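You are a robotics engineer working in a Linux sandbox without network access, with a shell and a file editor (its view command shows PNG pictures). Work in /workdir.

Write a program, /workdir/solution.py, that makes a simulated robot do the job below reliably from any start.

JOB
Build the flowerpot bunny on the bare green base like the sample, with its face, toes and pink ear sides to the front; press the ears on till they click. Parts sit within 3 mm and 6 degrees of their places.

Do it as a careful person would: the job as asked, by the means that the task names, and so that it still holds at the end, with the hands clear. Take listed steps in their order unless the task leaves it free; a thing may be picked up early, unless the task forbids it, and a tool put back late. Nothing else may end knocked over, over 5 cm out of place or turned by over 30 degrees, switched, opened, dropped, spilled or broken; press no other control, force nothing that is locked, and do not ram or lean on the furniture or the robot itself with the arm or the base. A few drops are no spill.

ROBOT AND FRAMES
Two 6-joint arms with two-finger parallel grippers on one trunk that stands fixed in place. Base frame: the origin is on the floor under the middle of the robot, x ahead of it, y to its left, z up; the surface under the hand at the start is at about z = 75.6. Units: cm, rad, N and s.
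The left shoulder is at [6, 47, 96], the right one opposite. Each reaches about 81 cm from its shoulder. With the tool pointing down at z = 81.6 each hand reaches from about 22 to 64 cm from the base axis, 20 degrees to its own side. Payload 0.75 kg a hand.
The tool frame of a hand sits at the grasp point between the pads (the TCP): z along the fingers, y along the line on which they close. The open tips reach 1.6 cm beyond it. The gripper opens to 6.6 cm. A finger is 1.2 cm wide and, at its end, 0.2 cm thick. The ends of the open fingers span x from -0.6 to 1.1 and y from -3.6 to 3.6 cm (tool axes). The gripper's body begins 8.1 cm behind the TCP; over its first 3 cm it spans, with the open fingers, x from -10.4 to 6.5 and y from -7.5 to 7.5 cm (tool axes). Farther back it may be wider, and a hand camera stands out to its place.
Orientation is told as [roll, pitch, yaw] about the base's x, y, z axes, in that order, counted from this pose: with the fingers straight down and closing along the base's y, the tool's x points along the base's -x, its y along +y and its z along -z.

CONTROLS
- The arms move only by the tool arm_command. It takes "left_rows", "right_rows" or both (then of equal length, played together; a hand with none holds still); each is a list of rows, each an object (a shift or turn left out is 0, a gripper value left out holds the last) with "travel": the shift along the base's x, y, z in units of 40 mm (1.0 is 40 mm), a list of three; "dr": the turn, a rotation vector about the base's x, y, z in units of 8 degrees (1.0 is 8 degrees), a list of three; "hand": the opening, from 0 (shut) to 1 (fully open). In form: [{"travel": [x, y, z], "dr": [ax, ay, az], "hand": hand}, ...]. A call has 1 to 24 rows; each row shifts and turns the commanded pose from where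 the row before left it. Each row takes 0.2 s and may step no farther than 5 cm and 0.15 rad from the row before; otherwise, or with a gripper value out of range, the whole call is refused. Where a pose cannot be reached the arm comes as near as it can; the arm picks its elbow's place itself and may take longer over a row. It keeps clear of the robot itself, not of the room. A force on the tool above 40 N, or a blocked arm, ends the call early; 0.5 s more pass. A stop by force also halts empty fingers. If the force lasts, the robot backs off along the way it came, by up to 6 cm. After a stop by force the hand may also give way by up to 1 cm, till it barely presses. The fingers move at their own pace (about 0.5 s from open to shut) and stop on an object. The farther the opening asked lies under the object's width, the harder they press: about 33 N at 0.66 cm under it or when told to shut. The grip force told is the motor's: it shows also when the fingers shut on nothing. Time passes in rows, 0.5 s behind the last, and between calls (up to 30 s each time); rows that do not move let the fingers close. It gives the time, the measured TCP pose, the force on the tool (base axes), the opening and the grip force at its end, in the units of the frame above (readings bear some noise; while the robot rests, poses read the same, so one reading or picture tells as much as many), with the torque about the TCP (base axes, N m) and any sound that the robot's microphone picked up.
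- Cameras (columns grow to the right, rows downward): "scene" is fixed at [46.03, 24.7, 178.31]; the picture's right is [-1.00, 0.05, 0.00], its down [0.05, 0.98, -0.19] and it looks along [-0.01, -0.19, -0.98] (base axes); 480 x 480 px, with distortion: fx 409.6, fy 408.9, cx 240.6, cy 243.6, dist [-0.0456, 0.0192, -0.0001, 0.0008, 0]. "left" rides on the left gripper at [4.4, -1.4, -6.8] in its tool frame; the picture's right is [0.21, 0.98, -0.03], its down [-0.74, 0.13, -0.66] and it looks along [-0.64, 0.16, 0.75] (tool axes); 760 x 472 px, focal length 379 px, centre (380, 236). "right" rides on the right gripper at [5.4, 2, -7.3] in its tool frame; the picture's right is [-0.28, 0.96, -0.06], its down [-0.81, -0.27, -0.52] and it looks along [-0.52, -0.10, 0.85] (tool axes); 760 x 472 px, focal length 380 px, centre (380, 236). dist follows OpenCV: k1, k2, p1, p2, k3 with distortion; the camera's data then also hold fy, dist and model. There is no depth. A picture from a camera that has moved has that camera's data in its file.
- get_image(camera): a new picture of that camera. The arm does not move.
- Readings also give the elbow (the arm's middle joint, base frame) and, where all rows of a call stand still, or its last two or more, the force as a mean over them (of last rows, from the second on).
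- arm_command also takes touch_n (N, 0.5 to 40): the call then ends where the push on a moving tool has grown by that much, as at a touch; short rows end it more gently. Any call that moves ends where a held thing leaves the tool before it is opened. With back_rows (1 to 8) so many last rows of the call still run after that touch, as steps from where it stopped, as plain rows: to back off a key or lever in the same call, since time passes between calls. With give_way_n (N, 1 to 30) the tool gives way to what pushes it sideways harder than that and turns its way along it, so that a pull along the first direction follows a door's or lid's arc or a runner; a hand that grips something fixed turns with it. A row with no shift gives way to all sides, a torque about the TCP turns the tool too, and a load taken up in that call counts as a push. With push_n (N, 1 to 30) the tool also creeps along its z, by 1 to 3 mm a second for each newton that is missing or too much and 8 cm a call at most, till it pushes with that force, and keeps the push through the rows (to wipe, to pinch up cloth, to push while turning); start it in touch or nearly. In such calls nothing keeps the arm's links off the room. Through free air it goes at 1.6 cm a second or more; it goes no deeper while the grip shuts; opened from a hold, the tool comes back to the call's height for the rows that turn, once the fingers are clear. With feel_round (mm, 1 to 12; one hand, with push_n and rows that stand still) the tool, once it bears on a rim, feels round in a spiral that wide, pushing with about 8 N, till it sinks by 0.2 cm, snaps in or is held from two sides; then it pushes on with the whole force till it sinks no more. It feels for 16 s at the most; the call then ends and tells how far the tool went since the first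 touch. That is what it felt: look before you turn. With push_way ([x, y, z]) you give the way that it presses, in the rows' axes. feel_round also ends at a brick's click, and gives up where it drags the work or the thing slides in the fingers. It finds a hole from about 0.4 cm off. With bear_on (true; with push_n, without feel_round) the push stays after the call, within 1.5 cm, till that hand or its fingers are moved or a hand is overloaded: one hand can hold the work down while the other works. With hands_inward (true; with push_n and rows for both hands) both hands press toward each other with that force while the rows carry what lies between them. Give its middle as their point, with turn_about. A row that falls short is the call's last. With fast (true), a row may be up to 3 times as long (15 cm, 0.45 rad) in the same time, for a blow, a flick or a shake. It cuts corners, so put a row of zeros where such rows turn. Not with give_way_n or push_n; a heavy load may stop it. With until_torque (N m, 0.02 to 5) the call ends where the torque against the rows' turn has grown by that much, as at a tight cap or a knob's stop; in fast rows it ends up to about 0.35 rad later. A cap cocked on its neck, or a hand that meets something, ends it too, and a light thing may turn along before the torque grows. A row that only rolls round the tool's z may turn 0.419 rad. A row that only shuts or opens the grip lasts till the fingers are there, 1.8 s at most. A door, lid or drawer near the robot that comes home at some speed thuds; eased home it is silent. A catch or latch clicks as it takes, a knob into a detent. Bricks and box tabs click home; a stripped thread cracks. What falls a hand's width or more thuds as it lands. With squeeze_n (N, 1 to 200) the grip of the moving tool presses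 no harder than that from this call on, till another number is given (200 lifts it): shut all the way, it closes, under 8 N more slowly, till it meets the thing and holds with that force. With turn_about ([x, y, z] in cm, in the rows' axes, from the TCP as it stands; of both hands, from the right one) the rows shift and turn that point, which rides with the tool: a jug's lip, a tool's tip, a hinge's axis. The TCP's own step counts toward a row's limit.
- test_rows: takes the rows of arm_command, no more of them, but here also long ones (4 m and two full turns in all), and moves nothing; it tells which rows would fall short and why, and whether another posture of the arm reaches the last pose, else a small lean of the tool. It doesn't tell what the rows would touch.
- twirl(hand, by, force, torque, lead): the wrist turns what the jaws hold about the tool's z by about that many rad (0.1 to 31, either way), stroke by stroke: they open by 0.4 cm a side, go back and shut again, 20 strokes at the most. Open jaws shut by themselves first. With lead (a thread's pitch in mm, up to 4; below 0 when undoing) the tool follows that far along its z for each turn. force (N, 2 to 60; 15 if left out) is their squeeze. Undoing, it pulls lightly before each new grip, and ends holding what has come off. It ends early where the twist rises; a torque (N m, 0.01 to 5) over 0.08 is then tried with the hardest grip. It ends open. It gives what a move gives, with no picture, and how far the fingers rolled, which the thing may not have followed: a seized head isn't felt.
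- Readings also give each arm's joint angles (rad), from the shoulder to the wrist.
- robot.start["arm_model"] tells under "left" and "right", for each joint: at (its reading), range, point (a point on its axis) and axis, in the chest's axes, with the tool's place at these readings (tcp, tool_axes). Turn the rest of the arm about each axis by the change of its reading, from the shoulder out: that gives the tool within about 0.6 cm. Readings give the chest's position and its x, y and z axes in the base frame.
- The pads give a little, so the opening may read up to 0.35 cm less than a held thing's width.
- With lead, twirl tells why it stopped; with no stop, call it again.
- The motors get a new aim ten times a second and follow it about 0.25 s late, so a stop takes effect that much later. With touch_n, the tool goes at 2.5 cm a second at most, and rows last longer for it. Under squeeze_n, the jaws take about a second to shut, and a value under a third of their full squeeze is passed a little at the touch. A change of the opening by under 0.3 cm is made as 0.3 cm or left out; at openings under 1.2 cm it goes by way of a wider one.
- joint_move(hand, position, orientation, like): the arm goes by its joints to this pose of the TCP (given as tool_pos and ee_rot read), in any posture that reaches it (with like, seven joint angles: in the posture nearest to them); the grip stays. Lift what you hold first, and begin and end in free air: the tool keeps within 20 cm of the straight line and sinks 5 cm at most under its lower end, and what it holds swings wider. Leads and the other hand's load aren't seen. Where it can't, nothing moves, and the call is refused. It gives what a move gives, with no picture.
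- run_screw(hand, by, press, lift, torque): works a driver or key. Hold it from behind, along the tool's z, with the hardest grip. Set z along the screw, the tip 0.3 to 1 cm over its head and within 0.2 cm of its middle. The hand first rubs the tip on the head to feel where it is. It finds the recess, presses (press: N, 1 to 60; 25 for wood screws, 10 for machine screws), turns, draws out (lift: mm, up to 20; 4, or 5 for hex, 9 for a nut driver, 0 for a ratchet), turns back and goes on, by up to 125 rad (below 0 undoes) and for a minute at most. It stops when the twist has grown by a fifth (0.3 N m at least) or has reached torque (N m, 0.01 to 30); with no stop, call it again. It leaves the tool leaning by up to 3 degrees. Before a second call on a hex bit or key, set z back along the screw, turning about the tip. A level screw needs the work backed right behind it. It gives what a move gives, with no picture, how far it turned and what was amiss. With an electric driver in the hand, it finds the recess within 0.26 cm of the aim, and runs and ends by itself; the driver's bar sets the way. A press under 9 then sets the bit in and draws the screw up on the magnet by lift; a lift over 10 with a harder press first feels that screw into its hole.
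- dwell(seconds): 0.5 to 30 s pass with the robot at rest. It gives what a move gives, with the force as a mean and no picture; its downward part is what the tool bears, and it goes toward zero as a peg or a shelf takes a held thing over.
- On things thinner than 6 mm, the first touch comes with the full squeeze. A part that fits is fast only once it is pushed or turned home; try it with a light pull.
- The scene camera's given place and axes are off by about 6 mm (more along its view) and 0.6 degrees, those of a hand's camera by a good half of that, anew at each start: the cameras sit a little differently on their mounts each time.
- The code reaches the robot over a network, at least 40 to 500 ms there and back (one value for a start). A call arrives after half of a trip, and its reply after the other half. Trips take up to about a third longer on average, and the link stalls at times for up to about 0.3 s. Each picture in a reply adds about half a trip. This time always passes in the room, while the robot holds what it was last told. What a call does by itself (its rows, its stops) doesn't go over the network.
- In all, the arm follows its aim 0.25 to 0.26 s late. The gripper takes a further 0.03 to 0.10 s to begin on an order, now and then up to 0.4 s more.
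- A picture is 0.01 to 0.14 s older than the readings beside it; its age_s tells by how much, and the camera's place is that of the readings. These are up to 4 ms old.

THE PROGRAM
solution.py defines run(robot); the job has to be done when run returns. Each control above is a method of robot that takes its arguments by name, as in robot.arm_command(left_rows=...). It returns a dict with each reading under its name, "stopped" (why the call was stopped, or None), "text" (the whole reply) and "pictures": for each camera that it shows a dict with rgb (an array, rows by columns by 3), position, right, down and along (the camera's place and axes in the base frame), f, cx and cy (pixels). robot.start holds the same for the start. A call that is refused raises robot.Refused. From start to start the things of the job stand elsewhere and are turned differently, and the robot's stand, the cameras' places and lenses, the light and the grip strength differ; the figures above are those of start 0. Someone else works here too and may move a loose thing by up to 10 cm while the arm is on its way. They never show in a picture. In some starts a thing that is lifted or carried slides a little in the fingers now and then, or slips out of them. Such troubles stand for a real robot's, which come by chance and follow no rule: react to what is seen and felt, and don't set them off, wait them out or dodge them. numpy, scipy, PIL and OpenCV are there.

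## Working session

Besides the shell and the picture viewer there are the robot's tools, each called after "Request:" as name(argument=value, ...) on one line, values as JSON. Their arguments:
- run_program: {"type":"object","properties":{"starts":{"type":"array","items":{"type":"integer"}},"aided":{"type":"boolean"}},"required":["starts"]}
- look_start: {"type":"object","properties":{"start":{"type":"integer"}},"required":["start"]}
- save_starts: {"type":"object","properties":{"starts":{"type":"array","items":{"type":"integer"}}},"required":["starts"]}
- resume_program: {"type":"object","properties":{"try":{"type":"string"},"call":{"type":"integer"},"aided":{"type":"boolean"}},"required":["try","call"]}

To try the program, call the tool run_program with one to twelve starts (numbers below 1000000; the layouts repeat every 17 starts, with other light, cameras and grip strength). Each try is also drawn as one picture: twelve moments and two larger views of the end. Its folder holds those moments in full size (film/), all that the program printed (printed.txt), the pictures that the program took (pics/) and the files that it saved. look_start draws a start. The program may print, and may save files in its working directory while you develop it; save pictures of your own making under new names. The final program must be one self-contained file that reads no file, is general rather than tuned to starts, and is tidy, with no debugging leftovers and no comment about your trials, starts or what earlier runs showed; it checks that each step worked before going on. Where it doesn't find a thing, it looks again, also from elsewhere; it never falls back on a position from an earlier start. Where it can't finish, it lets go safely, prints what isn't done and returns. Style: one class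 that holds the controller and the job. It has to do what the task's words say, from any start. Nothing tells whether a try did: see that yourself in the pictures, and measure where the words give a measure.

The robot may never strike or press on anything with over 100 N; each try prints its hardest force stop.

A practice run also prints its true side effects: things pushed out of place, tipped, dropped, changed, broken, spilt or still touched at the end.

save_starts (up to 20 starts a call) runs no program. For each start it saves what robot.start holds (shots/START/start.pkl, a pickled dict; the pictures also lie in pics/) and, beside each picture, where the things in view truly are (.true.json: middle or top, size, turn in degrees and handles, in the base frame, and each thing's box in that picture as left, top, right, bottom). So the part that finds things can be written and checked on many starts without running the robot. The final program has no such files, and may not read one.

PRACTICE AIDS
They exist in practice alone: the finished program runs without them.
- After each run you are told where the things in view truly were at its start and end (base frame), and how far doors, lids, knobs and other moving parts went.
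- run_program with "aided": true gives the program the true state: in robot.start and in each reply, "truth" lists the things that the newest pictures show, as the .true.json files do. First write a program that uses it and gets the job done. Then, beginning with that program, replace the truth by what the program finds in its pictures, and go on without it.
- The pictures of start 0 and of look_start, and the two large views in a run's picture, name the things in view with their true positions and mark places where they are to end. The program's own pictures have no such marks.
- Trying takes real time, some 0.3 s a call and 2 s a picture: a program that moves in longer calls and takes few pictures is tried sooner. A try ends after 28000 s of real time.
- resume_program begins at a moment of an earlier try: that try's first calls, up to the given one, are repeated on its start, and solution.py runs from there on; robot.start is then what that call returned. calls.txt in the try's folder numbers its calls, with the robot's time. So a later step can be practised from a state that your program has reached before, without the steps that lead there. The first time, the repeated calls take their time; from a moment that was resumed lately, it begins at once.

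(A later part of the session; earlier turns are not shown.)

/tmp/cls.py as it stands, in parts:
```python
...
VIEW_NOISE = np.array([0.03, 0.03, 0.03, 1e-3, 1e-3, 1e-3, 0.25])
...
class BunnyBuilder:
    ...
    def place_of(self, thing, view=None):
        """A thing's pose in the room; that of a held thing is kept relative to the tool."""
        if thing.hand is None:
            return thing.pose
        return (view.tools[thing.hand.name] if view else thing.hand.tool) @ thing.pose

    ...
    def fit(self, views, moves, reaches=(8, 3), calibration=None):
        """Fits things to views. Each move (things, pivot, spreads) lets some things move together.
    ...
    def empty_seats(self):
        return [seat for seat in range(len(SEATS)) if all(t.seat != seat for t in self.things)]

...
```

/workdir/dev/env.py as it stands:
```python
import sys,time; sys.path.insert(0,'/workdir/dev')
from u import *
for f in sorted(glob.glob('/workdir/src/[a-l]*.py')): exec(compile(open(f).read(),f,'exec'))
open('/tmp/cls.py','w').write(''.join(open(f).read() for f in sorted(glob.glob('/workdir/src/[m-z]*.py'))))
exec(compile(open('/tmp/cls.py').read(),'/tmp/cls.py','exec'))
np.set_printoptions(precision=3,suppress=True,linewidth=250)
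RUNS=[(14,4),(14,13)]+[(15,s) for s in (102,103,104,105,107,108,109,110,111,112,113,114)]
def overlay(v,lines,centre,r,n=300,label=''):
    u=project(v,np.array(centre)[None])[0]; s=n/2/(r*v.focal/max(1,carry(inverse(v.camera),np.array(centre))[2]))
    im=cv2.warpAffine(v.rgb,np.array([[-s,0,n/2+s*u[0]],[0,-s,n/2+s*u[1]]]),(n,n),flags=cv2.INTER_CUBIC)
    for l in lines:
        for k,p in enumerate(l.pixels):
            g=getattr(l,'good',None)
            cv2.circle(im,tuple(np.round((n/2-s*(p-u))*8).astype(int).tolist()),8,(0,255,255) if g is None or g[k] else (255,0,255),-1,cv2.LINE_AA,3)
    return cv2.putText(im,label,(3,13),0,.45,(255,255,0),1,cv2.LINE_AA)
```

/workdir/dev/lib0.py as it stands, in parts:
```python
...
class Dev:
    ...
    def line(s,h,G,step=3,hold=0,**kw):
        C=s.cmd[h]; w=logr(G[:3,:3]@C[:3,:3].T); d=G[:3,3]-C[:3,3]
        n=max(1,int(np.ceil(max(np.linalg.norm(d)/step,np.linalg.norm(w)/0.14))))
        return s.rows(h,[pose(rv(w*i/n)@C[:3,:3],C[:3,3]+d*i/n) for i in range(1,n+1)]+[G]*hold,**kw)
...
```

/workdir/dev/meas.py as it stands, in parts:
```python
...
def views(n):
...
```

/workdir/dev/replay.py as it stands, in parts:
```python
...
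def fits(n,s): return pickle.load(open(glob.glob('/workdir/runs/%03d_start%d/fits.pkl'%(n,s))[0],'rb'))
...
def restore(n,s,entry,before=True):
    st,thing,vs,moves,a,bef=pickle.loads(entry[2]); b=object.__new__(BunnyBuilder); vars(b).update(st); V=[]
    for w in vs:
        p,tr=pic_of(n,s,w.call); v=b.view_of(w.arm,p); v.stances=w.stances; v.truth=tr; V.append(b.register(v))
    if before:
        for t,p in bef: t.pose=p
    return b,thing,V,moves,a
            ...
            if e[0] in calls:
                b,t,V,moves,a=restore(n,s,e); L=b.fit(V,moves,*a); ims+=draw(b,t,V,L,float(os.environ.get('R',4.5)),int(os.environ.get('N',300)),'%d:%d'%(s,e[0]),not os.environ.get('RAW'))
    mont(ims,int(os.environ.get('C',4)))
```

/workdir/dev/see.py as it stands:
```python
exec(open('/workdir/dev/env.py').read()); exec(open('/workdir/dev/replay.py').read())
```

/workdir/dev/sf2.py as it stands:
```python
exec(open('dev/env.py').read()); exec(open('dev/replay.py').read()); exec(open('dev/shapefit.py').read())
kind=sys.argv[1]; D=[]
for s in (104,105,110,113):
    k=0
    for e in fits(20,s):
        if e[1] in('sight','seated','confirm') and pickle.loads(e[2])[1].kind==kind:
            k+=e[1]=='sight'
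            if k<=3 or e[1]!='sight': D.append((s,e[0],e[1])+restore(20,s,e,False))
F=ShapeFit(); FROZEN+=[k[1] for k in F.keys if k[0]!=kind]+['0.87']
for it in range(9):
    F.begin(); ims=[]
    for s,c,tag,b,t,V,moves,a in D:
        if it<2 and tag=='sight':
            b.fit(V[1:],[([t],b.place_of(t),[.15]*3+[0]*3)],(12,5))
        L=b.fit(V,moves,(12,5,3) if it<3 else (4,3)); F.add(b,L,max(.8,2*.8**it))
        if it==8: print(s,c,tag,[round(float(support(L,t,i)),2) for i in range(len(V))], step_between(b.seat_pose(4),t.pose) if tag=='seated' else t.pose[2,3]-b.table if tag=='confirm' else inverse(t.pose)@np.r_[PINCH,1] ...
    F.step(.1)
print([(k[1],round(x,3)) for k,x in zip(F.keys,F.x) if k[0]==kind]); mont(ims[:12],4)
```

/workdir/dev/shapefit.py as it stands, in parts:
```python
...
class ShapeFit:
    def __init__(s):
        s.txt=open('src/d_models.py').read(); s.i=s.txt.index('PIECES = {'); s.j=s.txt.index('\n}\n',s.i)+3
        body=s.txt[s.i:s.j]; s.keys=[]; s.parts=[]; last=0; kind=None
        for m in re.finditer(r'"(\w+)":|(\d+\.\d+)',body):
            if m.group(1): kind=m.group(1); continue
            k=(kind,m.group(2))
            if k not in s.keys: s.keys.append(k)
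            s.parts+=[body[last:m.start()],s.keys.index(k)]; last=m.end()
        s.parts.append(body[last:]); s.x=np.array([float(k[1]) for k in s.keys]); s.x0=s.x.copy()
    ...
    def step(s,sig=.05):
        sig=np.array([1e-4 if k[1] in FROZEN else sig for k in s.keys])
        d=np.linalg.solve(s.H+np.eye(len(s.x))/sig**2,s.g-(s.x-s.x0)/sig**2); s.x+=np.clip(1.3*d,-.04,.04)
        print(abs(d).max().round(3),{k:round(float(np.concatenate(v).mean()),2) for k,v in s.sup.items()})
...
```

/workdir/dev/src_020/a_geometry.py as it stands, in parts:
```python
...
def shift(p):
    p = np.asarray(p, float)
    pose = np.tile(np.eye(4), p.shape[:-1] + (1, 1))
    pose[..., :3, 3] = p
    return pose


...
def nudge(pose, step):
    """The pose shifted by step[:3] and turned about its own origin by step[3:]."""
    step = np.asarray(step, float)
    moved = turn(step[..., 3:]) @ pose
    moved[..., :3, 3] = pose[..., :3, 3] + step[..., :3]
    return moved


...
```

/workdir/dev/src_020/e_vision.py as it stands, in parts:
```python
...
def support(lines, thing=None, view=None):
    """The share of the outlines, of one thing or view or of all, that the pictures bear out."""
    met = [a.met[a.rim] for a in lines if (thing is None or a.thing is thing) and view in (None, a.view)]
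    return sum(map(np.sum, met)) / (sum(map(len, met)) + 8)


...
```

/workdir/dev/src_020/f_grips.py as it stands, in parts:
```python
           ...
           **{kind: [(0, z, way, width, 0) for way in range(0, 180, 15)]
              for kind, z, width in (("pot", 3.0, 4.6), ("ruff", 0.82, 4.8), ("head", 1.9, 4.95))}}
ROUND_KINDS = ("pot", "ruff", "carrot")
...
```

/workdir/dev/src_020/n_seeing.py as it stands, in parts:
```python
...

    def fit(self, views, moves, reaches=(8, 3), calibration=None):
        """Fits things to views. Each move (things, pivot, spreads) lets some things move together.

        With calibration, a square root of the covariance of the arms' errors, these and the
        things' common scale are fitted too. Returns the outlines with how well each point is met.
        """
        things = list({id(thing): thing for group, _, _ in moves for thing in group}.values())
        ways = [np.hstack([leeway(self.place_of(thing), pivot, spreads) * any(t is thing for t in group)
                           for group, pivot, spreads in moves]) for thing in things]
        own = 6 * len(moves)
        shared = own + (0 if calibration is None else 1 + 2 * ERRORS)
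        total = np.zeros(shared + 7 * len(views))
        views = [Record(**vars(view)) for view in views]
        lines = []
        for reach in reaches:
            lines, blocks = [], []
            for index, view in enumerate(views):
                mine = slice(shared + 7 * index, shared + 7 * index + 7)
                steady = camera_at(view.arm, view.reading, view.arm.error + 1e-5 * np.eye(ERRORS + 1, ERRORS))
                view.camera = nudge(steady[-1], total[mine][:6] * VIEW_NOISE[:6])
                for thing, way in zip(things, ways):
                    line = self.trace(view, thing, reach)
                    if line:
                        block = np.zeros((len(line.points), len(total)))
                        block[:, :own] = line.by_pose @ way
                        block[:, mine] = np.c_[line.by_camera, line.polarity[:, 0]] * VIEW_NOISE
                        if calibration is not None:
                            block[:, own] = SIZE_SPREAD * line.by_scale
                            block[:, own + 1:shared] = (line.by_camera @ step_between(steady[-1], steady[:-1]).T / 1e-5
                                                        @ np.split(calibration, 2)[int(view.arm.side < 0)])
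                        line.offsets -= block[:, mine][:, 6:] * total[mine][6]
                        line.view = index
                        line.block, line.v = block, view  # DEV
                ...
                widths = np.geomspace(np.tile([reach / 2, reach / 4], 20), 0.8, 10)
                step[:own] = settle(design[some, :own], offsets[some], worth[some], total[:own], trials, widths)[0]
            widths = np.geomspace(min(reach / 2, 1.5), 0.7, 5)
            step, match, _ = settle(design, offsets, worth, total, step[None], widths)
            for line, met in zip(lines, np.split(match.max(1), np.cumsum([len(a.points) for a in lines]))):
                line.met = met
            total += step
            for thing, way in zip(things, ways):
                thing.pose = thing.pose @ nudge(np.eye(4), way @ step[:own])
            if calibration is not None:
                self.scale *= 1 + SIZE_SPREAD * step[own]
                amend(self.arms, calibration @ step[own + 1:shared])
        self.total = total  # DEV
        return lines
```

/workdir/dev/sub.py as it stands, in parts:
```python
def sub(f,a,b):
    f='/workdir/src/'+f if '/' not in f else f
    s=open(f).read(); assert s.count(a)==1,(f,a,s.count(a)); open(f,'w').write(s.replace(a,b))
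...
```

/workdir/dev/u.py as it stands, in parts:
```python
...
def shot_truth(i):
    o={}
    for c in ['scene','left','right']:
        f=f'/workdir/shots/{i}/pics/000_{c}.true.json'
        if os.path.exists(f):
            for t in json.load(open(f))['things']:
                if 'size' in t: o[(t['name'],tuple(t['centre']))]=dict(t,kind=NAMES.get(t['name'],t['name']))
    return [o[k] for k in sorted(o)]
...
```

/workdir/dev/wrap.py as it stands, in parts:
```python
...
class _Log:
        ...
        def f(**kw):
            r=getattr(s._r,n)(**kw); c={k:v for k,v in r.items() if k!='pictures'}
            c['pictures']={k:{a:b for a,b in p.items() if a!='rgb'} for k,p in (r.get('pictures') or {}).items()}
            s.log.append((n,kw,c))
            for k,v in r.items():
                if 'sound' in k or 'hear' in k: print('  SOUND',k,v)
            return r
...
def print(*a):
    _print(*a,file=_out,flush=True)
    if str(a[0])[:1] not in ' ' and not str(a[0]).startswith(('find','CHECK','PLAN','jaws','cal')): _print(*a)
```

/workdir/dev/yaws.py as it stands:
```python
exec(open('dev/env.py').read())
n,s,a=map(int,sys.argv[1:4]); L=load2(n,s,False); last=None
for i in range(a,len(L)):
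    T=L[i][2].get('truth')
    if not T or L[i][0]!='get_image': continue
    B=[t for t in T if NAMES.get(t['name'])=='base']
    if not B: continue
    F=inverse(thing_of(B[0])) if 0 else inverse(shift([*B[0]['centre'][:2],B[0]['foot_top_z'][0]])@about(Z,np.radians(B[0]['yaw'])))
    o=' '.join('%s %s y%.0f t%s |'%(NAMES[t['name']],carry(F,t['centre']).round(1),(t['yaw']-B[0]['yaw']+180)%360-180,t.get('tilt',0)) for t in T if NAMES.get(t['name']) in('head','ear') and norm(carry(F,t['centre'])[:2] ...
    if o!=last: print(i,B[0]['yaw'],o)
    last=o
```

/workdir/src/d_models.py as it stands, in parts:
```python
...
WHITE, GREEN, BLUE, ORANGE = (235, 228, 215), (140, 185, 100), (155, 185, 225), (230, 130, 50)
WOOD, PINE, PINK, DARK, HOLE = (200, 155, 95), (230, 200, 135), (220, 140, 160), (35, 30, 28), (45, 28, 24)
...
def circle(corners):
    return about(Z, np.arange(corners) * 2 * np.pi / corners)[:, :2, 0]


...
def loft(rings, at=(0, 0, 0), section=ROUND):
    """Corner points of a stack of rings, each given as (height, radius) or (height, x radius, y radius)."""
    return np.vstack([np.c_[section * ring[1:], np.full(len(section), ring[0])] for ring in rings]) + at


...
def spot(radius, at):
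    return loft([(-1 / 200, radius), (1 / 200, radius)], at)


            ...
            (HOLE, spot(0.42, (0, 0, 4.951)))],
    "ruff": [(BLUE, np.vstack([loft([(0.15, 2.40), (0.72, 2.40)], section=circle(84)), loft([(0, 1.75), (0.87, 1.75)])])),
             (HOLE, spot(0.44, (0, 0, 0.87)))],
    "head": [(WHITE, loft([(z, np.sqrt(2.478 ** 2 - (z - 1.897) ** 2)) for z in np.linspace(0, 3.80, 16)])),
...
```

View /workdir/v/a.png

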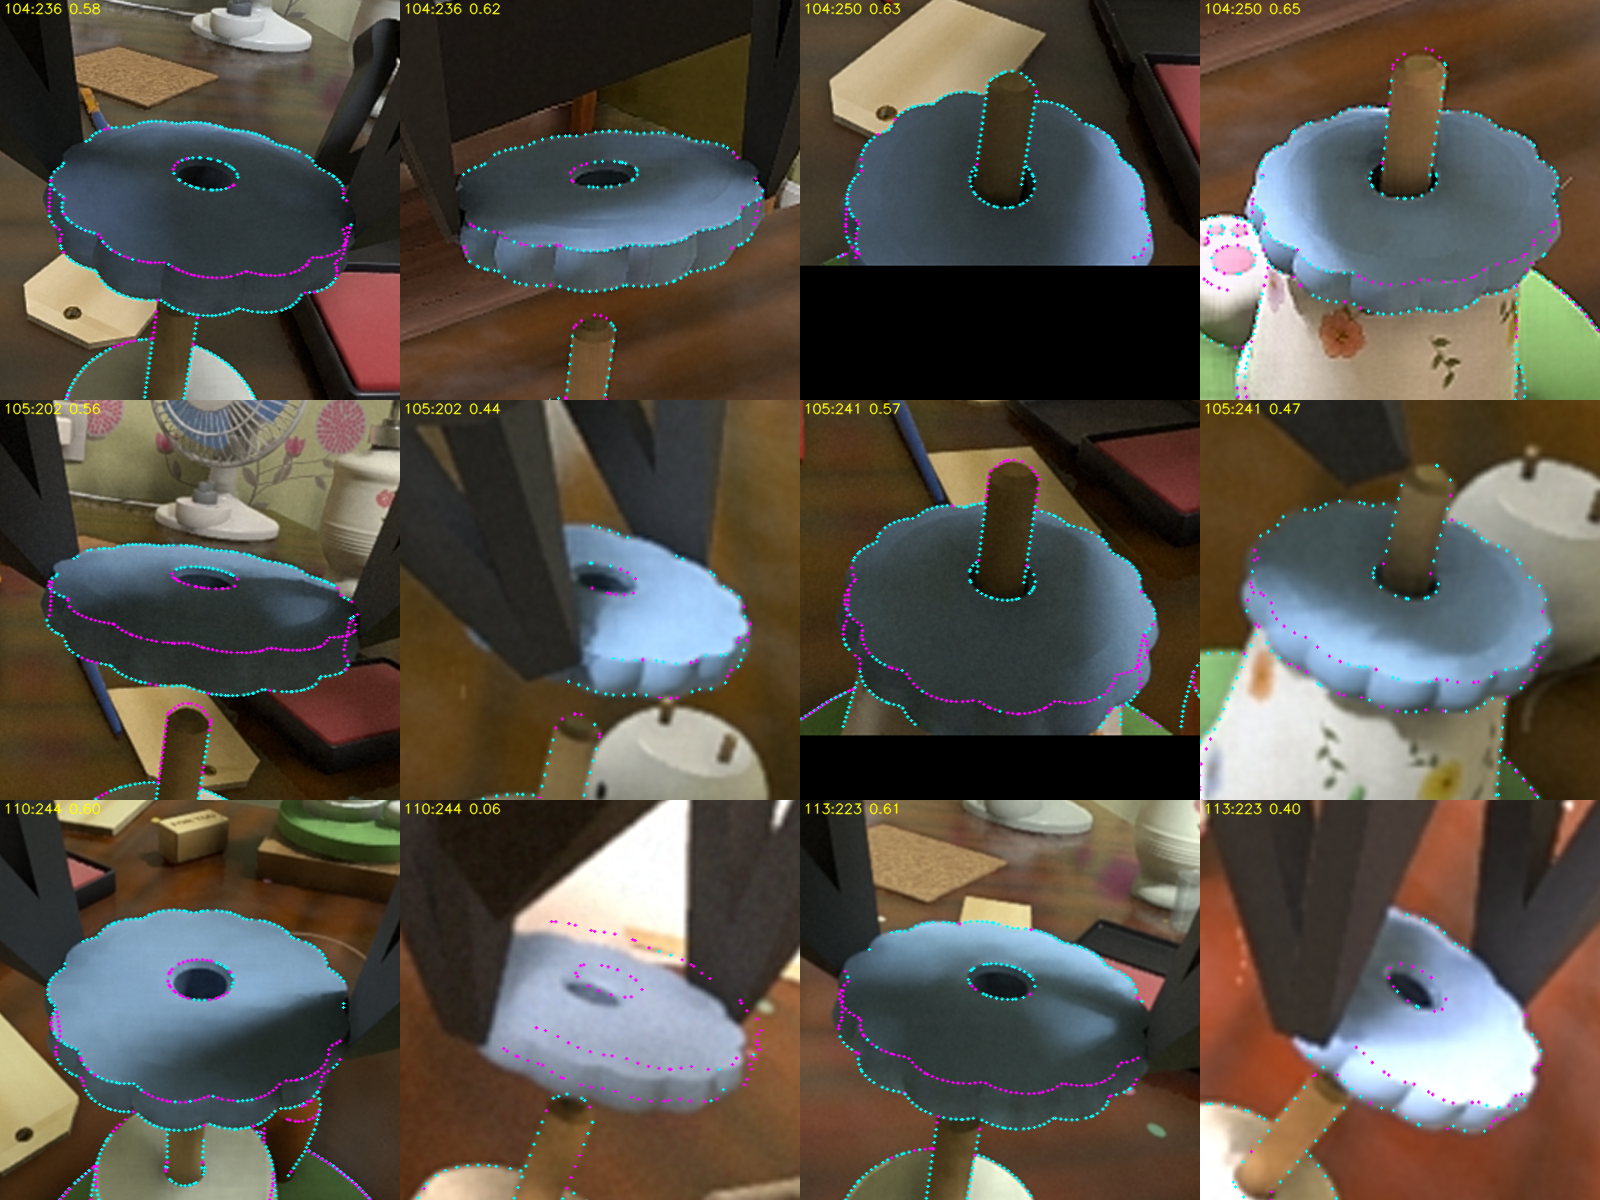

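```bash
cd /workdir && python3 - <<'E'
exec(open('dev/sub.py').read())
sub('d_models.py','''    "ruff": [(BLUE, np.vstack([loft([(0.15, 2.40), (0.72, 2.40)], section=circle(84)), loft([(0, 1.75), (0.87, 1.75)])])),
             (HOLE, spot(0.44, (0, 0, 0.87)))],''','''    "ruff": [(BLUE, np.r_[loft([(0.157, 2.384), (0.728, 2.384)], section=circle(84)), loft([(0, 1.75), (0.87, 1.75)])]),
             (HOLE, spot(0.50, (0, 0, 0.87)))],''')
sub('f_grips.py','("ruff", 0.82, 4.8)','("ruff", 0.8, 4.72)')
E
cat > dev/t3.py <<'E'
exec(open('dev/env.py').read()); exec(open('dev/replay.py').read())
for s in (104,105,110,113):
    last=None
    for e in fits(20,s):
        if e[1]=='sight':
            b,t,V,moves,a=restore(20,s,e,False)
            key=(t.kind,len(b.empty_seats()))
            if key==last: continue
            last=key
            b.fit(V[:1],moves[:1],(6,3,3))
            P=b.place_of(t); L=b.fit(V[1:],[([t],shift(P[:3,3])@shift(-V[1].camera[:3,3])@V[1].camera,[.2,.2,0]+[0]*3)],(12,5,3))
            print(s,e[0],t.kind,t.hand.name,'%.2f'%support(L),(b.place_of(t)-P)[:3,3].round(2),V[0].reading.round(1),V[1].reading.round(1))
E
OMP_NUM_THREADS=1 python3 dev/t3.py
```

```text
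104 76 paw left 0.50 [ 0.07 -0.05 -0.08] [ 1.   0.8  1.2 -0.3  0.9 -2.3] [ 0.4  1.   1.4  1.6  1.5 -0.4]
104 111 paw left 0.55 [-0.  0.  0.] [ 0.9  0.8  1.1 -0.1  1.1  0.7] [0.5 0.8 1.4 0.9 0.8 2.3]
104 169 carrot left 0.65 [ 0.04 -0.05 -0.02] [ 1.1  0.8  1.5 -1.6  0.7  2.1] [0.5 1.  0.9 0.9 1.1 1.2]
104 203 pot left 0.43 [-0.    0.06  0.05] [0.7 0.7 1.1 0.4 0.9 2.4] [0.7 0.6 1.6 1.  0.3 2.5]
104 236 ruff left 0.64 [ 0.04 -0.08 -0.06] [ 0.9  0.7  1.2 -0.3  0.8  0.5] [0.5 0.9 1.  0.8 1.1 2.2]
104 269 head left 0.61 [0.02 0.03 0.04] [ 1.   0.8  0.9 -0.5  1.1 -2. ] [0.3 0.8 1.2 1.5 1.2 2.1]
104 302 ear right 0.36 [ 0.1   0.16 -0.08] [ 0.8  0.7  0.9  0.3  1.  -0.6] [0.4 0.9 0.9 1.1 1.5 1. ]
104 367 ear left 0.46 [ 0.02 -0.03  0.01] [ 0.5  0.9  1.   1.1  1.3 -1.6] [ 1.3  0.7  1.4 -1.3  1.2 -1. ]
105 74 paw right 0.49 [-0.03  0.01 -0.  ] [ 0.9  0.7  1.3 -0.2  0.9 -2.5] [ 0.6  0.8  1.2  0.9  0.9 -2. ]
105 107 paw left 0.50 [-0.04  0.07  0.06] [ 0.9  0.8  1.2  0.3  0.7 -0.7] [0.5 0.7 1.6 1.2 0.9 1.5]
105 140 carrot right 0.74 [-0.11 -0.01 -0.03] [0.5 0.8 1.3 0.9 1.2 1.1] [ 1.2  0.9  1.  -0.7  1.1 -0.7]
105 172 pot left 0.24 [-0.04 -0.1  -0.11] [0.8 0.8 1.  0.4 0.8 2.4] [ 0.7  0.3  1.9  0.4  0.5 -2.5]
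105 202 ruff left 0.57 [-0.02 -0.06 -0.07] [ 1.   0.8  1.1 -0.5  0.7  0.7] [ 0.3  0.5  1.5  0.9  1.3 -0.6]
105 258 head left 0.67 [-0.01 -0.01 -0.02] [ 0.9  0.7  1.1 -0.2  0.6  0.2] [ 0.5  0.4  1.5  0.6  1.  -2. ]
105 357 ear right 0.64 [ 0.04  0.19 -0.07] [ 0.6  0.7  1.1  0.6  1.2 -1.5] [ 1.2  0.5  1.7 -1.9  0.8 -0.8]
105 411 ear right 0.08 [ 0.32 -0.26  0.08] [ 0.6  0.7  1.1  0.7  1.2 -1.7] [0.5 0.9 0.9 1.1 1.  1.7]
110 75 paw left 0.48 [-0.05 -0.01  0.05] [ 0.9  0.9  1.  -0.1  1.2  1.1] [0.5 0.7 1.4 0.9 0.9 2.8]
110 120 paw left 0.50 [ 0.01 -0.07 -0.09] [ 1.   0.7  1.4 -0.7  0.8 -1.6] [0.6 1.  1.  1.1 0.9 2.7]
110 176 carrot left 0.57 [-0.04 -0.01  0.02] [ 1.   0.8  1.3 -0.8  0.8 -1.7] [0.4 0.9 1.  1.2 1.1 1.6]
110 212 pot left 0.44 [ 0.1  -0.04  0.1 ] [0.7 0.7 1.  0.2 1.2 2.5] [ 0.6  0.3  1.7  0.9  0.7 -0.5]
110 244 ruff left 0.51 [-0.23 -0.07 -0.25] [ 0.7  0.7  1.1  0.2  1.  -0.7] [ 0.9  0.3  1.6  0.2  0.7 -0.9]
110 279 head left 0.63 [0.02 0.01 0.01] [ 0.9  0.7  1.1 -0.2  1.   0.6] [0.5 0.5 1.8 2.1 0.7 1.9]
110 316 ear left 0.57 [-0.01 -0.01 -0.01] [0.6 0.6 1.4 0.7 0.8 2. ] [0.6 0.5 1.7 2.1 0.7 1.3]
110 384 ear left 0.45 [ 0.06 -0.05  0.04] [ 0.6  0.5  1.5  1.   0.8 -1.4] [ 1.2  0.5  1.6 -1.6  0.9 -1.3]
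113 74 paw left 0.56 [-0.03 -0.01  0.04] [ 1.   0.9  1.1 -0.8  1.   1.5] [ 0.5  0.9  0.9  0.6  1.4 -2.4]
113 107 paw left 0.59 [0.15 0.01 0.07] [0.7 0.9 1.1 0.3 0.9 2.2] [ 0.6  0.7  1.3  0.7  0.8 -1.6]
113 157 carrot right 0.43 [0.05 0.01 0.  ] [ 1.   0.8  1.2 -0.8  0.8 -1.7] [ 0.5  0.5  1.5  0.7  1.  -1.1]
113 191 pot left 0.45 [ 0.02 -0.02  0.  ] [0.8 0.8 1.  0.  0.9 0. ] [ 0.6  0.3  1.8  0.8  0.6 -0.3]
113 223 ruff left 0.55 [ 0.08 -0.11 -0.12] [ 0.8  0.8  1.1 -0.2  0.8  0.5] [0.4 0.4 1.9 2.  0.7 1.3]
113 254 head left 0.48 [ 0.08 -0.1  -0.06] [ 0.6  0.7  1.2  0.6  0.7 -1. ] [ 0.6  0.5  1.5  0.8  0.8 -0.5]
113 288 ear right 0.36 [ 0.02 -0.01  0.02] [0.6 0.9 0.9 0.8 1.  1.8] [0.5 0.8 1.6 2.2 0.9 0.4]
113 334 ear left 0.23 [-0.02 -0.21  0.01] [ 0.6  0.8  1.   0.7  1.  -1.2] [ 1.1  0.7  1.6 -2.   1.1 -1.3]
```

```bash
cd /workdir && export OMP_NUM_THREADS=1; python3 dev/yaws.py 20 104 275; python3 dev/yaws.py 20 110 290; sed -n '/^PLAN 6/,$p' runs/020_start104/out.txt | grep -v "creep\|travel\|held" | cut -c1-150; sed -n '/^PLAN 6/,$p' runs/020_start110/out.txt | grep "PLAN\|PRESS\|SOUND\|down\|sight" | cut -c1-150
```

```text
276 -109.0 head [0.1 1.2 9.8] y3 t0 |
299 -109.0 head [0.1 1.2 9.8] y3 t0 | ear [ 1.   1.5 17.8] y-1 t1 |
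301 -109.0 head [0.1 1.2 9.8] y3 t0 | ear [ 0.9  1.5 16.5] y-1 t1 |
304 -109.0 head [0.1 1.2 9.8] y3 t0 | ear [ 1.   1.3 15.6] y0 t1 |
305 -109.0 head [0.1 1.2 9.8] y3 t0 | ear [ 1.1  1.2 15.6] y0 t1 |
308 -109.0 head [-0.   1.3  9.8] y3 t0 | ear [ 0.6  1.5 15. ] y3 t1 |
312 -109.0 head [-0.   1.3  9.8] y3 t0 | ear [ 0.9  1.4 15.3] y3 t3 |
313 -109.0 head [-0.   1.3  9.8] y3 t0 | ear [ 0.9  1.4 15.4] y3 t3 |
318 -109.0 head [0.  1.2 9.8] y4 t0 | ear [ 0.9  1.3 14.9] y2 t0 |
323 -109.0 head [-0.1  1.1  9.8] y4 t0 | ear [ 0.6  1.3 15.3] y4 t3 |
327 -109.0 head [-0.1  1.1  9.8] y8 t0 | ear [ 0.9  1.3 14.3] y3 t0 |
336 -109.0 head [0.  1.2 9.9] y8 t1 | ear [ 1.1  1.3 14.3] y4 t1 |
341 -109.0 head [0.  1.2 9.8] y8 t0 | ear [ 1.   1.3 14.2] y4 t0 |
364 -109.0 head [0.  1.2 9.8] y8 t0 | ear [-1.   0.9 20.6] y0 t3 | ear [ 1.   1.3 14.2] y4 t0 |
366 -109.0 head [0.  1.2 9.8] y8 t0 | ear [-0.7  0.9 16.6] y1 t2 | ear [ 1.   1.3 14.2] y4 t0 |
369 -109.0 head [0.  1.2 9.8] y8 t0 | ear [-1.1  1.  15.4] y2 t1 | ear [ 1.   1.3 14.2] y4 t0 |
370 -109.0 head [0.  1.2 9.8] y8 t0 | ear [-1.1  1.  15.3] y2 t1 | ear [ 1.   1.3 14.2] y4 t0 |
373 -109.0 head [0.  1.2 9.8] y8 t0 | ear [-1.   1.  14.5] y1 t1 | ear [ 1.   1.3 14.2] y3 t0 |
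382 -109.0 head [0.  1.2 9.8] y7 t1 | ear [-1.   1.  14.2] y1 t1 | ear [ 0.9  1.3 14.2] y3 t1 |
387 -109.0 head [0.  1.2 9.8] y7 t0 | ear [-1.   1.  14.2] y1 t0 | ear [ 1.   1.3 14.2] y3 t0 |
293 -84.0 head [0.  1.1 9.7] y-8 t0 |
313 -84.0 head [0.  1.1 9.7] y-8 t0 | ear [ 1.1  1.1 18.2] y1 t1 |
315 -84.0 head [0.  1.1 9.7] y-8 t0 | ear [ 1.   1.1 16.4] y0 t2 |
318 -84.0 head [0.  1.1 9.7] y-8 t0 | ear [ 1.   0.9 15.3] y1 t1 |
323 -84.0 head [-0.1  1.1  9.8] y-13 t3 | ear [ 1.   0.7 14.4] y2 t3 |
332 -84.0 head [0.  1.1 9.7] y-18 t1 | ear [ 0.9  0.8 14.1] y2 t1 |
337 -84.0 head [0.  1.1 9.7] y-19 t0 | ear [ 1.   0.8 14.1] y2 t0 |
380 -84.0 head [0.  1.1 9.7] y-19 t0 | ear [ 1.   0.8 14.1] y2 t0 | ear [-1.   1.4 20.5] y0 t2 |
383 -84.0 head [0.  1.1 9.7] y-19 t0 | ear [ 1.   0.8 14.1] y2 t0 | ear [-0.8  1.4 16.4] y0 t1 |
387 -84.0 head [0.  1.1 9.7] y-19 t0 | ear [ 1.   0.8 14.1] y2 t0 | ear [-0.9  1.5 15.3] y0 t1 |
392 -84.0 head [0.  1.1 9.7] y-19 t1 | ear [ 1.   0.9 14.1] y2 t1 | ear [-0.9  1.5 14.2] y1 t0 |
393 -84.0 head [0.  1.1 9.7] y-19 t0 | ear [ 1.   0.8 14. ] y1 t0 | ear [-0.9  1.5 14.2] y1 t0 |
401 -84.0 head [-0.1  1.1  9.8] y-19 t3 | ear [ 0.6  0.8 14.2] y1 t3 | ear [-1.3  1.4 14.1] y0 t3 |
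406 -84.0 head [0.  1.1 9.7] y-19 t0 | ear [ 1.   0.8 14.1] y1 t0 | ear [-0.9  1.5 14.1] y0 t0 |
PLAN 6 ear right 0.55
  286 confirm ear support [0.5] all 0.50 moved [-0.07  0.06  0.05] [0.2 0.2 0.2]
  289 confirm ear support [0.5] all 0.50 moved [ 0.    0.02 -0.02] [-0.4 -0.1 -0.6]
  at [-0.08 -0.2  -0.15]
  width 0.86 0.9371679385557375
  viewpoint 1.87 dist 20 dip 44
  296 confirm base support [0.68] all 0.58 moved [-0.04  0.1   0.07] [ 0.2  0.1 -0.1]
  302 sight ear support [0.39, 0.58] all 0.59 moved [-0.05  0.01  0.1 ] [-0.8  2.3 -0.1]
  offset [0.14 0.   2.27] [0.17 0.07 2.23]
  305 sight ear support [0.36, 0.28] all 0.56 moved [-0.13 -0.03 -0.01] [ 1.  -4.1  0.5]
  offset [-0.03  0.09  1.39] [-0.11 -0.13  1.67]
  down [0.34 0.12 0.25] [-8.0, -6.7, 3.9]
  309 sight ear support [0.38, 0.32] all 0.56 moved [-0.02 -0.01  0.02] [ 0.1  0.3 -0.3]
  offset [0.34 0.12 1.01] [0.3  0.09 0.91]
  313 sight ear support [0.35, 0.47] all 0.57 moved [-0.04 -0.    0.05] [-0.6  0.2 -1.4]
  offset [0.12 0.01 1.29] [0.17 0.17 1.14]
  down [ 0.1   0.07 -0.08] [-6.3, -5.3, 3.2]
  319 sight ear support [0.36, 0.26] all 0.55 moved [-0.05 -0.02 -0.  ] [ 0.7 -1.1  0.2]
  offset [0.1  0.07 0.68] [-0.05 -0.26  0.93]
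  324 sight ear support [0.38, 0.42] all 0.56 moved [-0.1  -0.01  0.24] [-0.1 -2.1 -0.6]
  offset [0.12 0.06 1.35] [0.22 0.4  1.1 ]
  down [ 0.04 -0.02 -0.67] [-8.6, -8.0, -1.4]
  328 sight ear support [0.38, 0.26] all 0.55 moved [-0.06 -0.01 -0.01] [ 0.4 -2.1 -0. ]
  offset [ 0.04 -0.02  0.09] [-0.14 -0.35  0.46]
  PRESS 5 [-0.005 -0.165  0.48   0.002 -0.001  0.003] [4.3, 2.8, 8.2]
  SOUND heard snap
  PRESS 10 [ 0.025 -0.133  0.261  0.005  0.003 -0.001] [-7.9, -7.9, 18.5]
  PRESS 15 [ 0.035 -0.125  0.239  0.002  0.002 -0.002] [-3.8, -6.5, 23.5]
  PRESS 20 [-0.025 -0.125  0.141 -0.     0.001  0.003] [-6.2, -7.0, 27.7]
  PRESS 25 [-0.05  -0.227 -0.833 -0.01   0.012  0.001] [-1.3, -2.4, 27.8]
  PRESS 30 [-0.091 -0.288 -0.883 -0.016  0.012  0.002] [3.0, 1.0, 24.6]
  home [-0.13 -0.31 -0.76] [-1.0, -1.6, -4.1]
  337 sight ear support [0.26, 0.28] all 0.55 moved [ 0.01  0.01 -0.03] [-0.2  0.4  0.4]
  offset [-0.13 -0.31 -0.76] [ 0.    0.1  -0.91]
  342 seated ear support [0.42, 0.44] all 0.55 moved [-0.    0.04 -0.05] [ 0.1 -0.3  1.9]
  SEATED ear [-0.015 -0.017  0.03   0.004 -0.005  0.031]
CHECKPOINT 342 t 543.3
PLAN 7 ear left 2.37
  346 confirm ear support [0.47] all 0.47 moved [ 0.02  0.11 -0.01] [0.6 0.2 2. ]
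  350 confirm ear support [0.47] all 0.47 moved [-0.05 -0.05  0.02] [-0.4  0.   1. ]
  at [0.04 0.01 0.08]
  width 0.86 0.9371679385557375
  viewpoint 1.85 dist 18 dip 52
  362 confirm base support [0.76] all 0.61 moved [-0.03 -0.12  0.03] [-0.2 -0.1 -0.3]
  367 sight ear support [0.3, 0.55] all 0.53 moved [-0.11  0.02  0.15] [ 0.3 -1.9  0.5]
  offset [-0.07  0.03  2.3 ] [-0.16 -0.29  2.47]
  370 sight ear support [0.31, 0.5] all 0.53 moved [0.11 0.01 0.14] [-0.  -1.3  0.2]
  offset [-0.   -0.    1.33] [-0.02  0.07  1.16]
  down [ 0.06 -0.01 -0.57] [13.2, -7.0, -2.1]
  374 sight ear support [0.29, 0.52] all 0.53 moved [-0.09  0.01  0.11] [ 0.4 -1.2  0.3]
  offset [ 0.06 -0.01  0.2 ] [ 0.02 -0.06  0.38]
  PRESS 5 [ 0.006 -0.047  0.13  -0.006 -0.006 -0.004] [-6.6, 5.3, 9.1]
  PRESS 10 [ 0.038 -0.057  0.08  -0.005 -0.     0.002] [2.8, -0.5, 16.5]
  SOUND heard snap
  PRESS 15 [ 0.041 -0.036 -0.017 -0.008  0.001  0.001] [-6.9, 6.2, 22.3]
  PRESS 20 [ 0.061 -0.045 -0.027 -0.007  0.006  0.003] [0.7, 0.3, 26.6]
  PRESS 25 [ 0.056 -0.019 -0.151 -0.     0.002  0.001] [0.6, 0.3, 24.3]
  PRESS 30 [ 0.01   0.035 -0.508  0.012 -0.011 -0.004] [6.7, -4.4, 27.9]
  home [ 0.04  0.08 -0.45] [11.0, -5.4, -2.3]
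  383 sight ear support [0.3, 0.14] all 0.49 moved [-0.04  0.    0.02] [ 0.  -1.1  0.2]
  offset [ 0.04  0.08 -0.45] [ 0.   -0.04 -0.39]
  388 seated ear support [0.36, 0.55] all 0.59 moved [ 0.02 -0.02  0.03] [ 0.  -1.1  0.1]
  SEATED ear [ 0.019 -0.02   0.057 -0.004 -0.018  0.   ]
CHECKPOINT 388 t 613.2
wall 786 cpu 82
PLAN 6 ear left 0.76
  316 sight ear support [0.31, 0.6] all 0.52 moved [ 0.04 -0.02  0.01] [-0.8  0.3  1.2]
  319 sight ear support [0.31, 0.4] all 0.52 moved [-0.   -0.06 -0.  ] [ 0.5 -0.5  0.8]
  down [-0.24 -0.06 -0.57] [8.1, -6.5, -1.9]
  324 sight ear support [0.32, 0.37] all 0.52 moved [ 0.03 -0.07 -0.06] [ 0.6 -0.5  0.5]
  PRESS 5 [-0.08  -0.144 -0.053 -0.012 -0.     0.006] [5.7, -5.9, 10.4]
  SOUND heard snap
  PRESS 10 [-0.101 -0.114 -0.113 -0.009  0.001  0.003] [-2.0, 0.3, 11.7]
  PRESS 15 [-0.053 -0.126 -0.133 -0.003  0.005  0.001] [-3.1, 2.1, 17.9]
  PRESS 20 [-0.132 -0.015 -0.155 -0.003 -0.004 -0.002] [4.3, -6.7, 18.6]
  PRESS 25 [-0.071  0.148 -1.194  0.014  0.01  -0.004] [-4.1, 2.8, 21.7]
  PRESS 30 [-0.101  0.178 -1.214  0.016  0.012 -0.004] [-0.7, -0.5, 21.0]
  333 sight ear support [0.22, 0.34] all 0.51 moved [-0.   -0.08 -0.32] [-0.2 -1.8  1.2]
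PLAN 7 ear right 3.3
PLAN 7 ear left 1.56
  384 sight ear support [0.42, 0.45] all 0.61 moved [-0.07  0.    0.06] [ 0.  -0.1 -0. ]
  388 sight ear support [0.43, 0.43] all 0.60 moved [-0.07  0.    0.05] [-0.1 -0.9  0.1]
  down [ 0.01 -0.05 -0.61] [-6.4, 4.1, 2.1]
  393 sight ear support [0.41, 0.47] all 0.59 moved [-0.04  0.01  0.04] [-0.  -0.2 -0.1]
  PRESS 5 [ 0.019 -0.014  0.068 -0.004 -0.     0.001] [-1.2, 1.9, 10.6]
  PRESS 10 [ 0.031  0.016  0.038 -0.007 -0.002  0.001] [-3.1, 2.3, 17.3]
  SOUND heard snap
  PRESS 15 [ 0.09  -0.015 -0.031 -0.004 -0.001 -0.002] [-7.7, 7.5, 20.3]
  PRESS 20 [ 0.072  0.034 -0.431 -0.001  0.006  0.002] [-0.1, -0.1, 26.6]
  PRESS 25 [ 0.02   0.132 -0.564  0.009  0.003 -0.001] [3.9, -0.2, 24.2]
  PRESS 30 [-0.04   0.319 -1.016  0.021  0.001 -0.004] [-0.5, 0.0, 24.5]
  402 sight ear support [0.29, 0.18] all 0.50 moved [-0.06  0.02  0.03] [-0.2 -0.9 -0.1]
```

```bash
cd /workdir && python3 - <<'E'
exec(open('/workdir/dev/env.py').read())
for i in list(range(0,19))+[34]:
    T=shot_truth(i); f=lambda k:[(round(t['centre'][0]),round(t['centre'][1]),round(t['yaw']))+((t['tilt'],) if t.get('tilt') else ()) for t in T if t['kind']==k]
    print(i,*[k[:2]+str(f(k)).replace(' ','') for k in('base','sample','holder','head','pot','ear')])
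E
```

```text
0 ba[(49,1,-101)] sa[(45,-32,-89)] ho[(38,-11,-92)] he[(43,20,-172)] po[(37,0,-89)] ea[(37,-10,121),(39,-7,-100)]
1 ba[(54,2,-99)] sa[(53,-32,-91)] ho[(50,-14,-105)] he[(41,-2,-141)] po[(63,12,-63)] ea[(49,-14,-169),(50,-9,29)]
2 ba[(47,2,-108)] sa[(42,-29,-103)] ho[(39,-13,-113)] he[(55,17,139)] po[(45,22,62)] ea[(39,-14,91),(42,-9,-3)]
3 ba[(46,-5,-79)] sa[(46,-36,-94)] ho[(35,-14,-97)] he[(53,5,-47)] po[(43,13,-62)] ea[(35,-17,-64),(35,-9,45)]
4 ba[(52,-9,-125)] sa[(48,-41,-103)] ho[(48,-25,-75)] he[(47,16,129)] po[(58,-1,-100)] ea[(45,-20,106),(46,-26,99)]
5 ba[(54,-5,-100)] sa[(53,-37,-110)] ho[(44,-20,-87)] he[(61,16,-66)] po[(63,9,-5)] ea[(43,-15,-30),(44,-22,52)]
6 ba[(45,-12,11)] sa[(41,-44,-97)] ho[(34,-24,-92)] he[(47,4,-126)] po[(39,6,62)] ea[(33,-20,-17),(34,-25,-101)]
7 ba[(54,-13,-103)] sa[(48,-48,-99)] ho[(46,-30,-92)] he[(61,-5,-70)] po[(45,0,-125)] ea[(46,-28,-177),(47,-31,-45)]
8 ba[(46,5,-87)] sa[(49,-28,-85)] ho[(40,-13,-82)] he[(35,10,127)] po[(42,15,-13)] ea[(38,-10,-16),(39,-14,-123)]
9 ba[(48,-4,-89)] sa[(54,-36,-90)] ho[(46,-20,-95)] he[(36,5,71)] po[(56,14,95)] ea[(46,-20,-36),(47,-16,-71)]
10 ba[(44,-14,-174)] sa[(43,-38,-91)] ho[(34,-15,-86)] he[(40,0,-129)] po[(44,13,16)] ea[(33,-10,-175),(35,-16,-114)]
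11 ba[(50,2,-87)] sa[(54,-29,-82)] ho[(44,-16,-96)] he[(42,20,87)] po[(56,13,-63)] ea[(45,-15,-157),(46,-12,-64)]
12 ba[(51,12,89)] sa[(56,-22,-81)] ho[(46,-10,-48)] he[(53,24,24)] po[(38,39,26)] ea[(42,-6,-97),(46,-8,122)]
13 ba[(55,5,-62)] sa[(63,-23,-85)] ho[(50,-8,-74)] he[(45,21,-10)] po[(52,24,-104)] ea[(47,-5,93),(49,-10,6)]
14 ba[(47,-2,-90)] sa[(43,-34,-96)] ho[(44,-20,-131)] he[(40,15,-16)] po[(58,11,179)] ea[(44,-22,26),(46,-17,122)]
15 ba[(46,3,-72)] sa[(55,-24,-82)] ho[(42,-13,-110)] he[(40,24,-164)] po[(53,24,58)] ea[(42,-13,-175),(43,-10,21)]
16 ba[(46,12,-86)] sa[(40,-21,-96)] ho[(34,-4,-109)] he[(46,24,180)] po[(37,37,-13)] ea[(36,-4,54),(36,0,-88)]
17 ba[(49,1,-101)] sa[(45,-32,-89)] ho[(38,-11,-92)] he[(43,20,-172)] po[(37,0,-89)] ea[(37,-10,121),(39,-7,-100)]
18 ba[(54,2,-99)] sa[(53,-32,-91)] ho[(50,-14,-105)] he[(41,-2,-141)] po[(63,12,-63)] ea[(49,-14,-169),(50,-9,29)]
34 ba[(49,1,-101)] sa[(45,-32,-89)] ho[(38,-11,-92)] he[(43,20,-172)] po[(37,0,-89)] ea[(37,-10,121),(39,-7,-100)]
```

```bash
cd /workdir && python3 - <<'E'
exec(open('dev/sub.py').read())
sub('n_seeing.py','''    def fit(self, views, moves, reaches=(8, 3), calibration=None):''','''    def fit(self, views, moves, reaches=(8, 3), calibration=None, slack=0.0):''')
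sub('n_seeing.py','''        things' common scale are fitted too. Returns the outlines with how well each point is met.
''','''        things' common scale are fitted too. The slack is how far the last view's camera may stand
        from its reading. Returns the outlines with how well each point is met.
''')
sub('n_seeing.py','''        own = 6 * len(moves)
''','''        own = 6 * len(moves) + 3
''')
sub('n_seeing.py','''                view.camera = nudge(steady[-1], total[mine][:6] * VIEW_NOISE[:6])
''','''                give = slack * (view is views[-1])
                view.camera = shift(give * total[own - 3:own]) @ nudge(steady[-1], total[mine][:6] * VIEW_NOISE[:6])
''')
sub('n_seeing.py','''block[:, :own] = line.by_pose @ way''','''block[:, :own] = np.c_[line.by_pose @ way, give * line.by_camera[:, :3]]''')
sub('n_seeing.py','''way @ step[:own])''','''way @ step[:own - 3])''')
sub('dev/replay.py','L=b.fit(V,moves,*a);','L=b.fit(V,moves,*a,slack=.12*(len(V)==2));')
sub('dev/sf2.py','(12,5,3) if it<3 else (4,3))','(12,5,3,3),slack=.12*(len(V)==2))')
E
R=3.6 N=400 C=4 OMP_NUM_THREADS=1 python3 dev/see.py "[(20,104,[305,328,370]),(20,105,[357]),(20,110,[319,388])]"
```

```text
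(no output)
```

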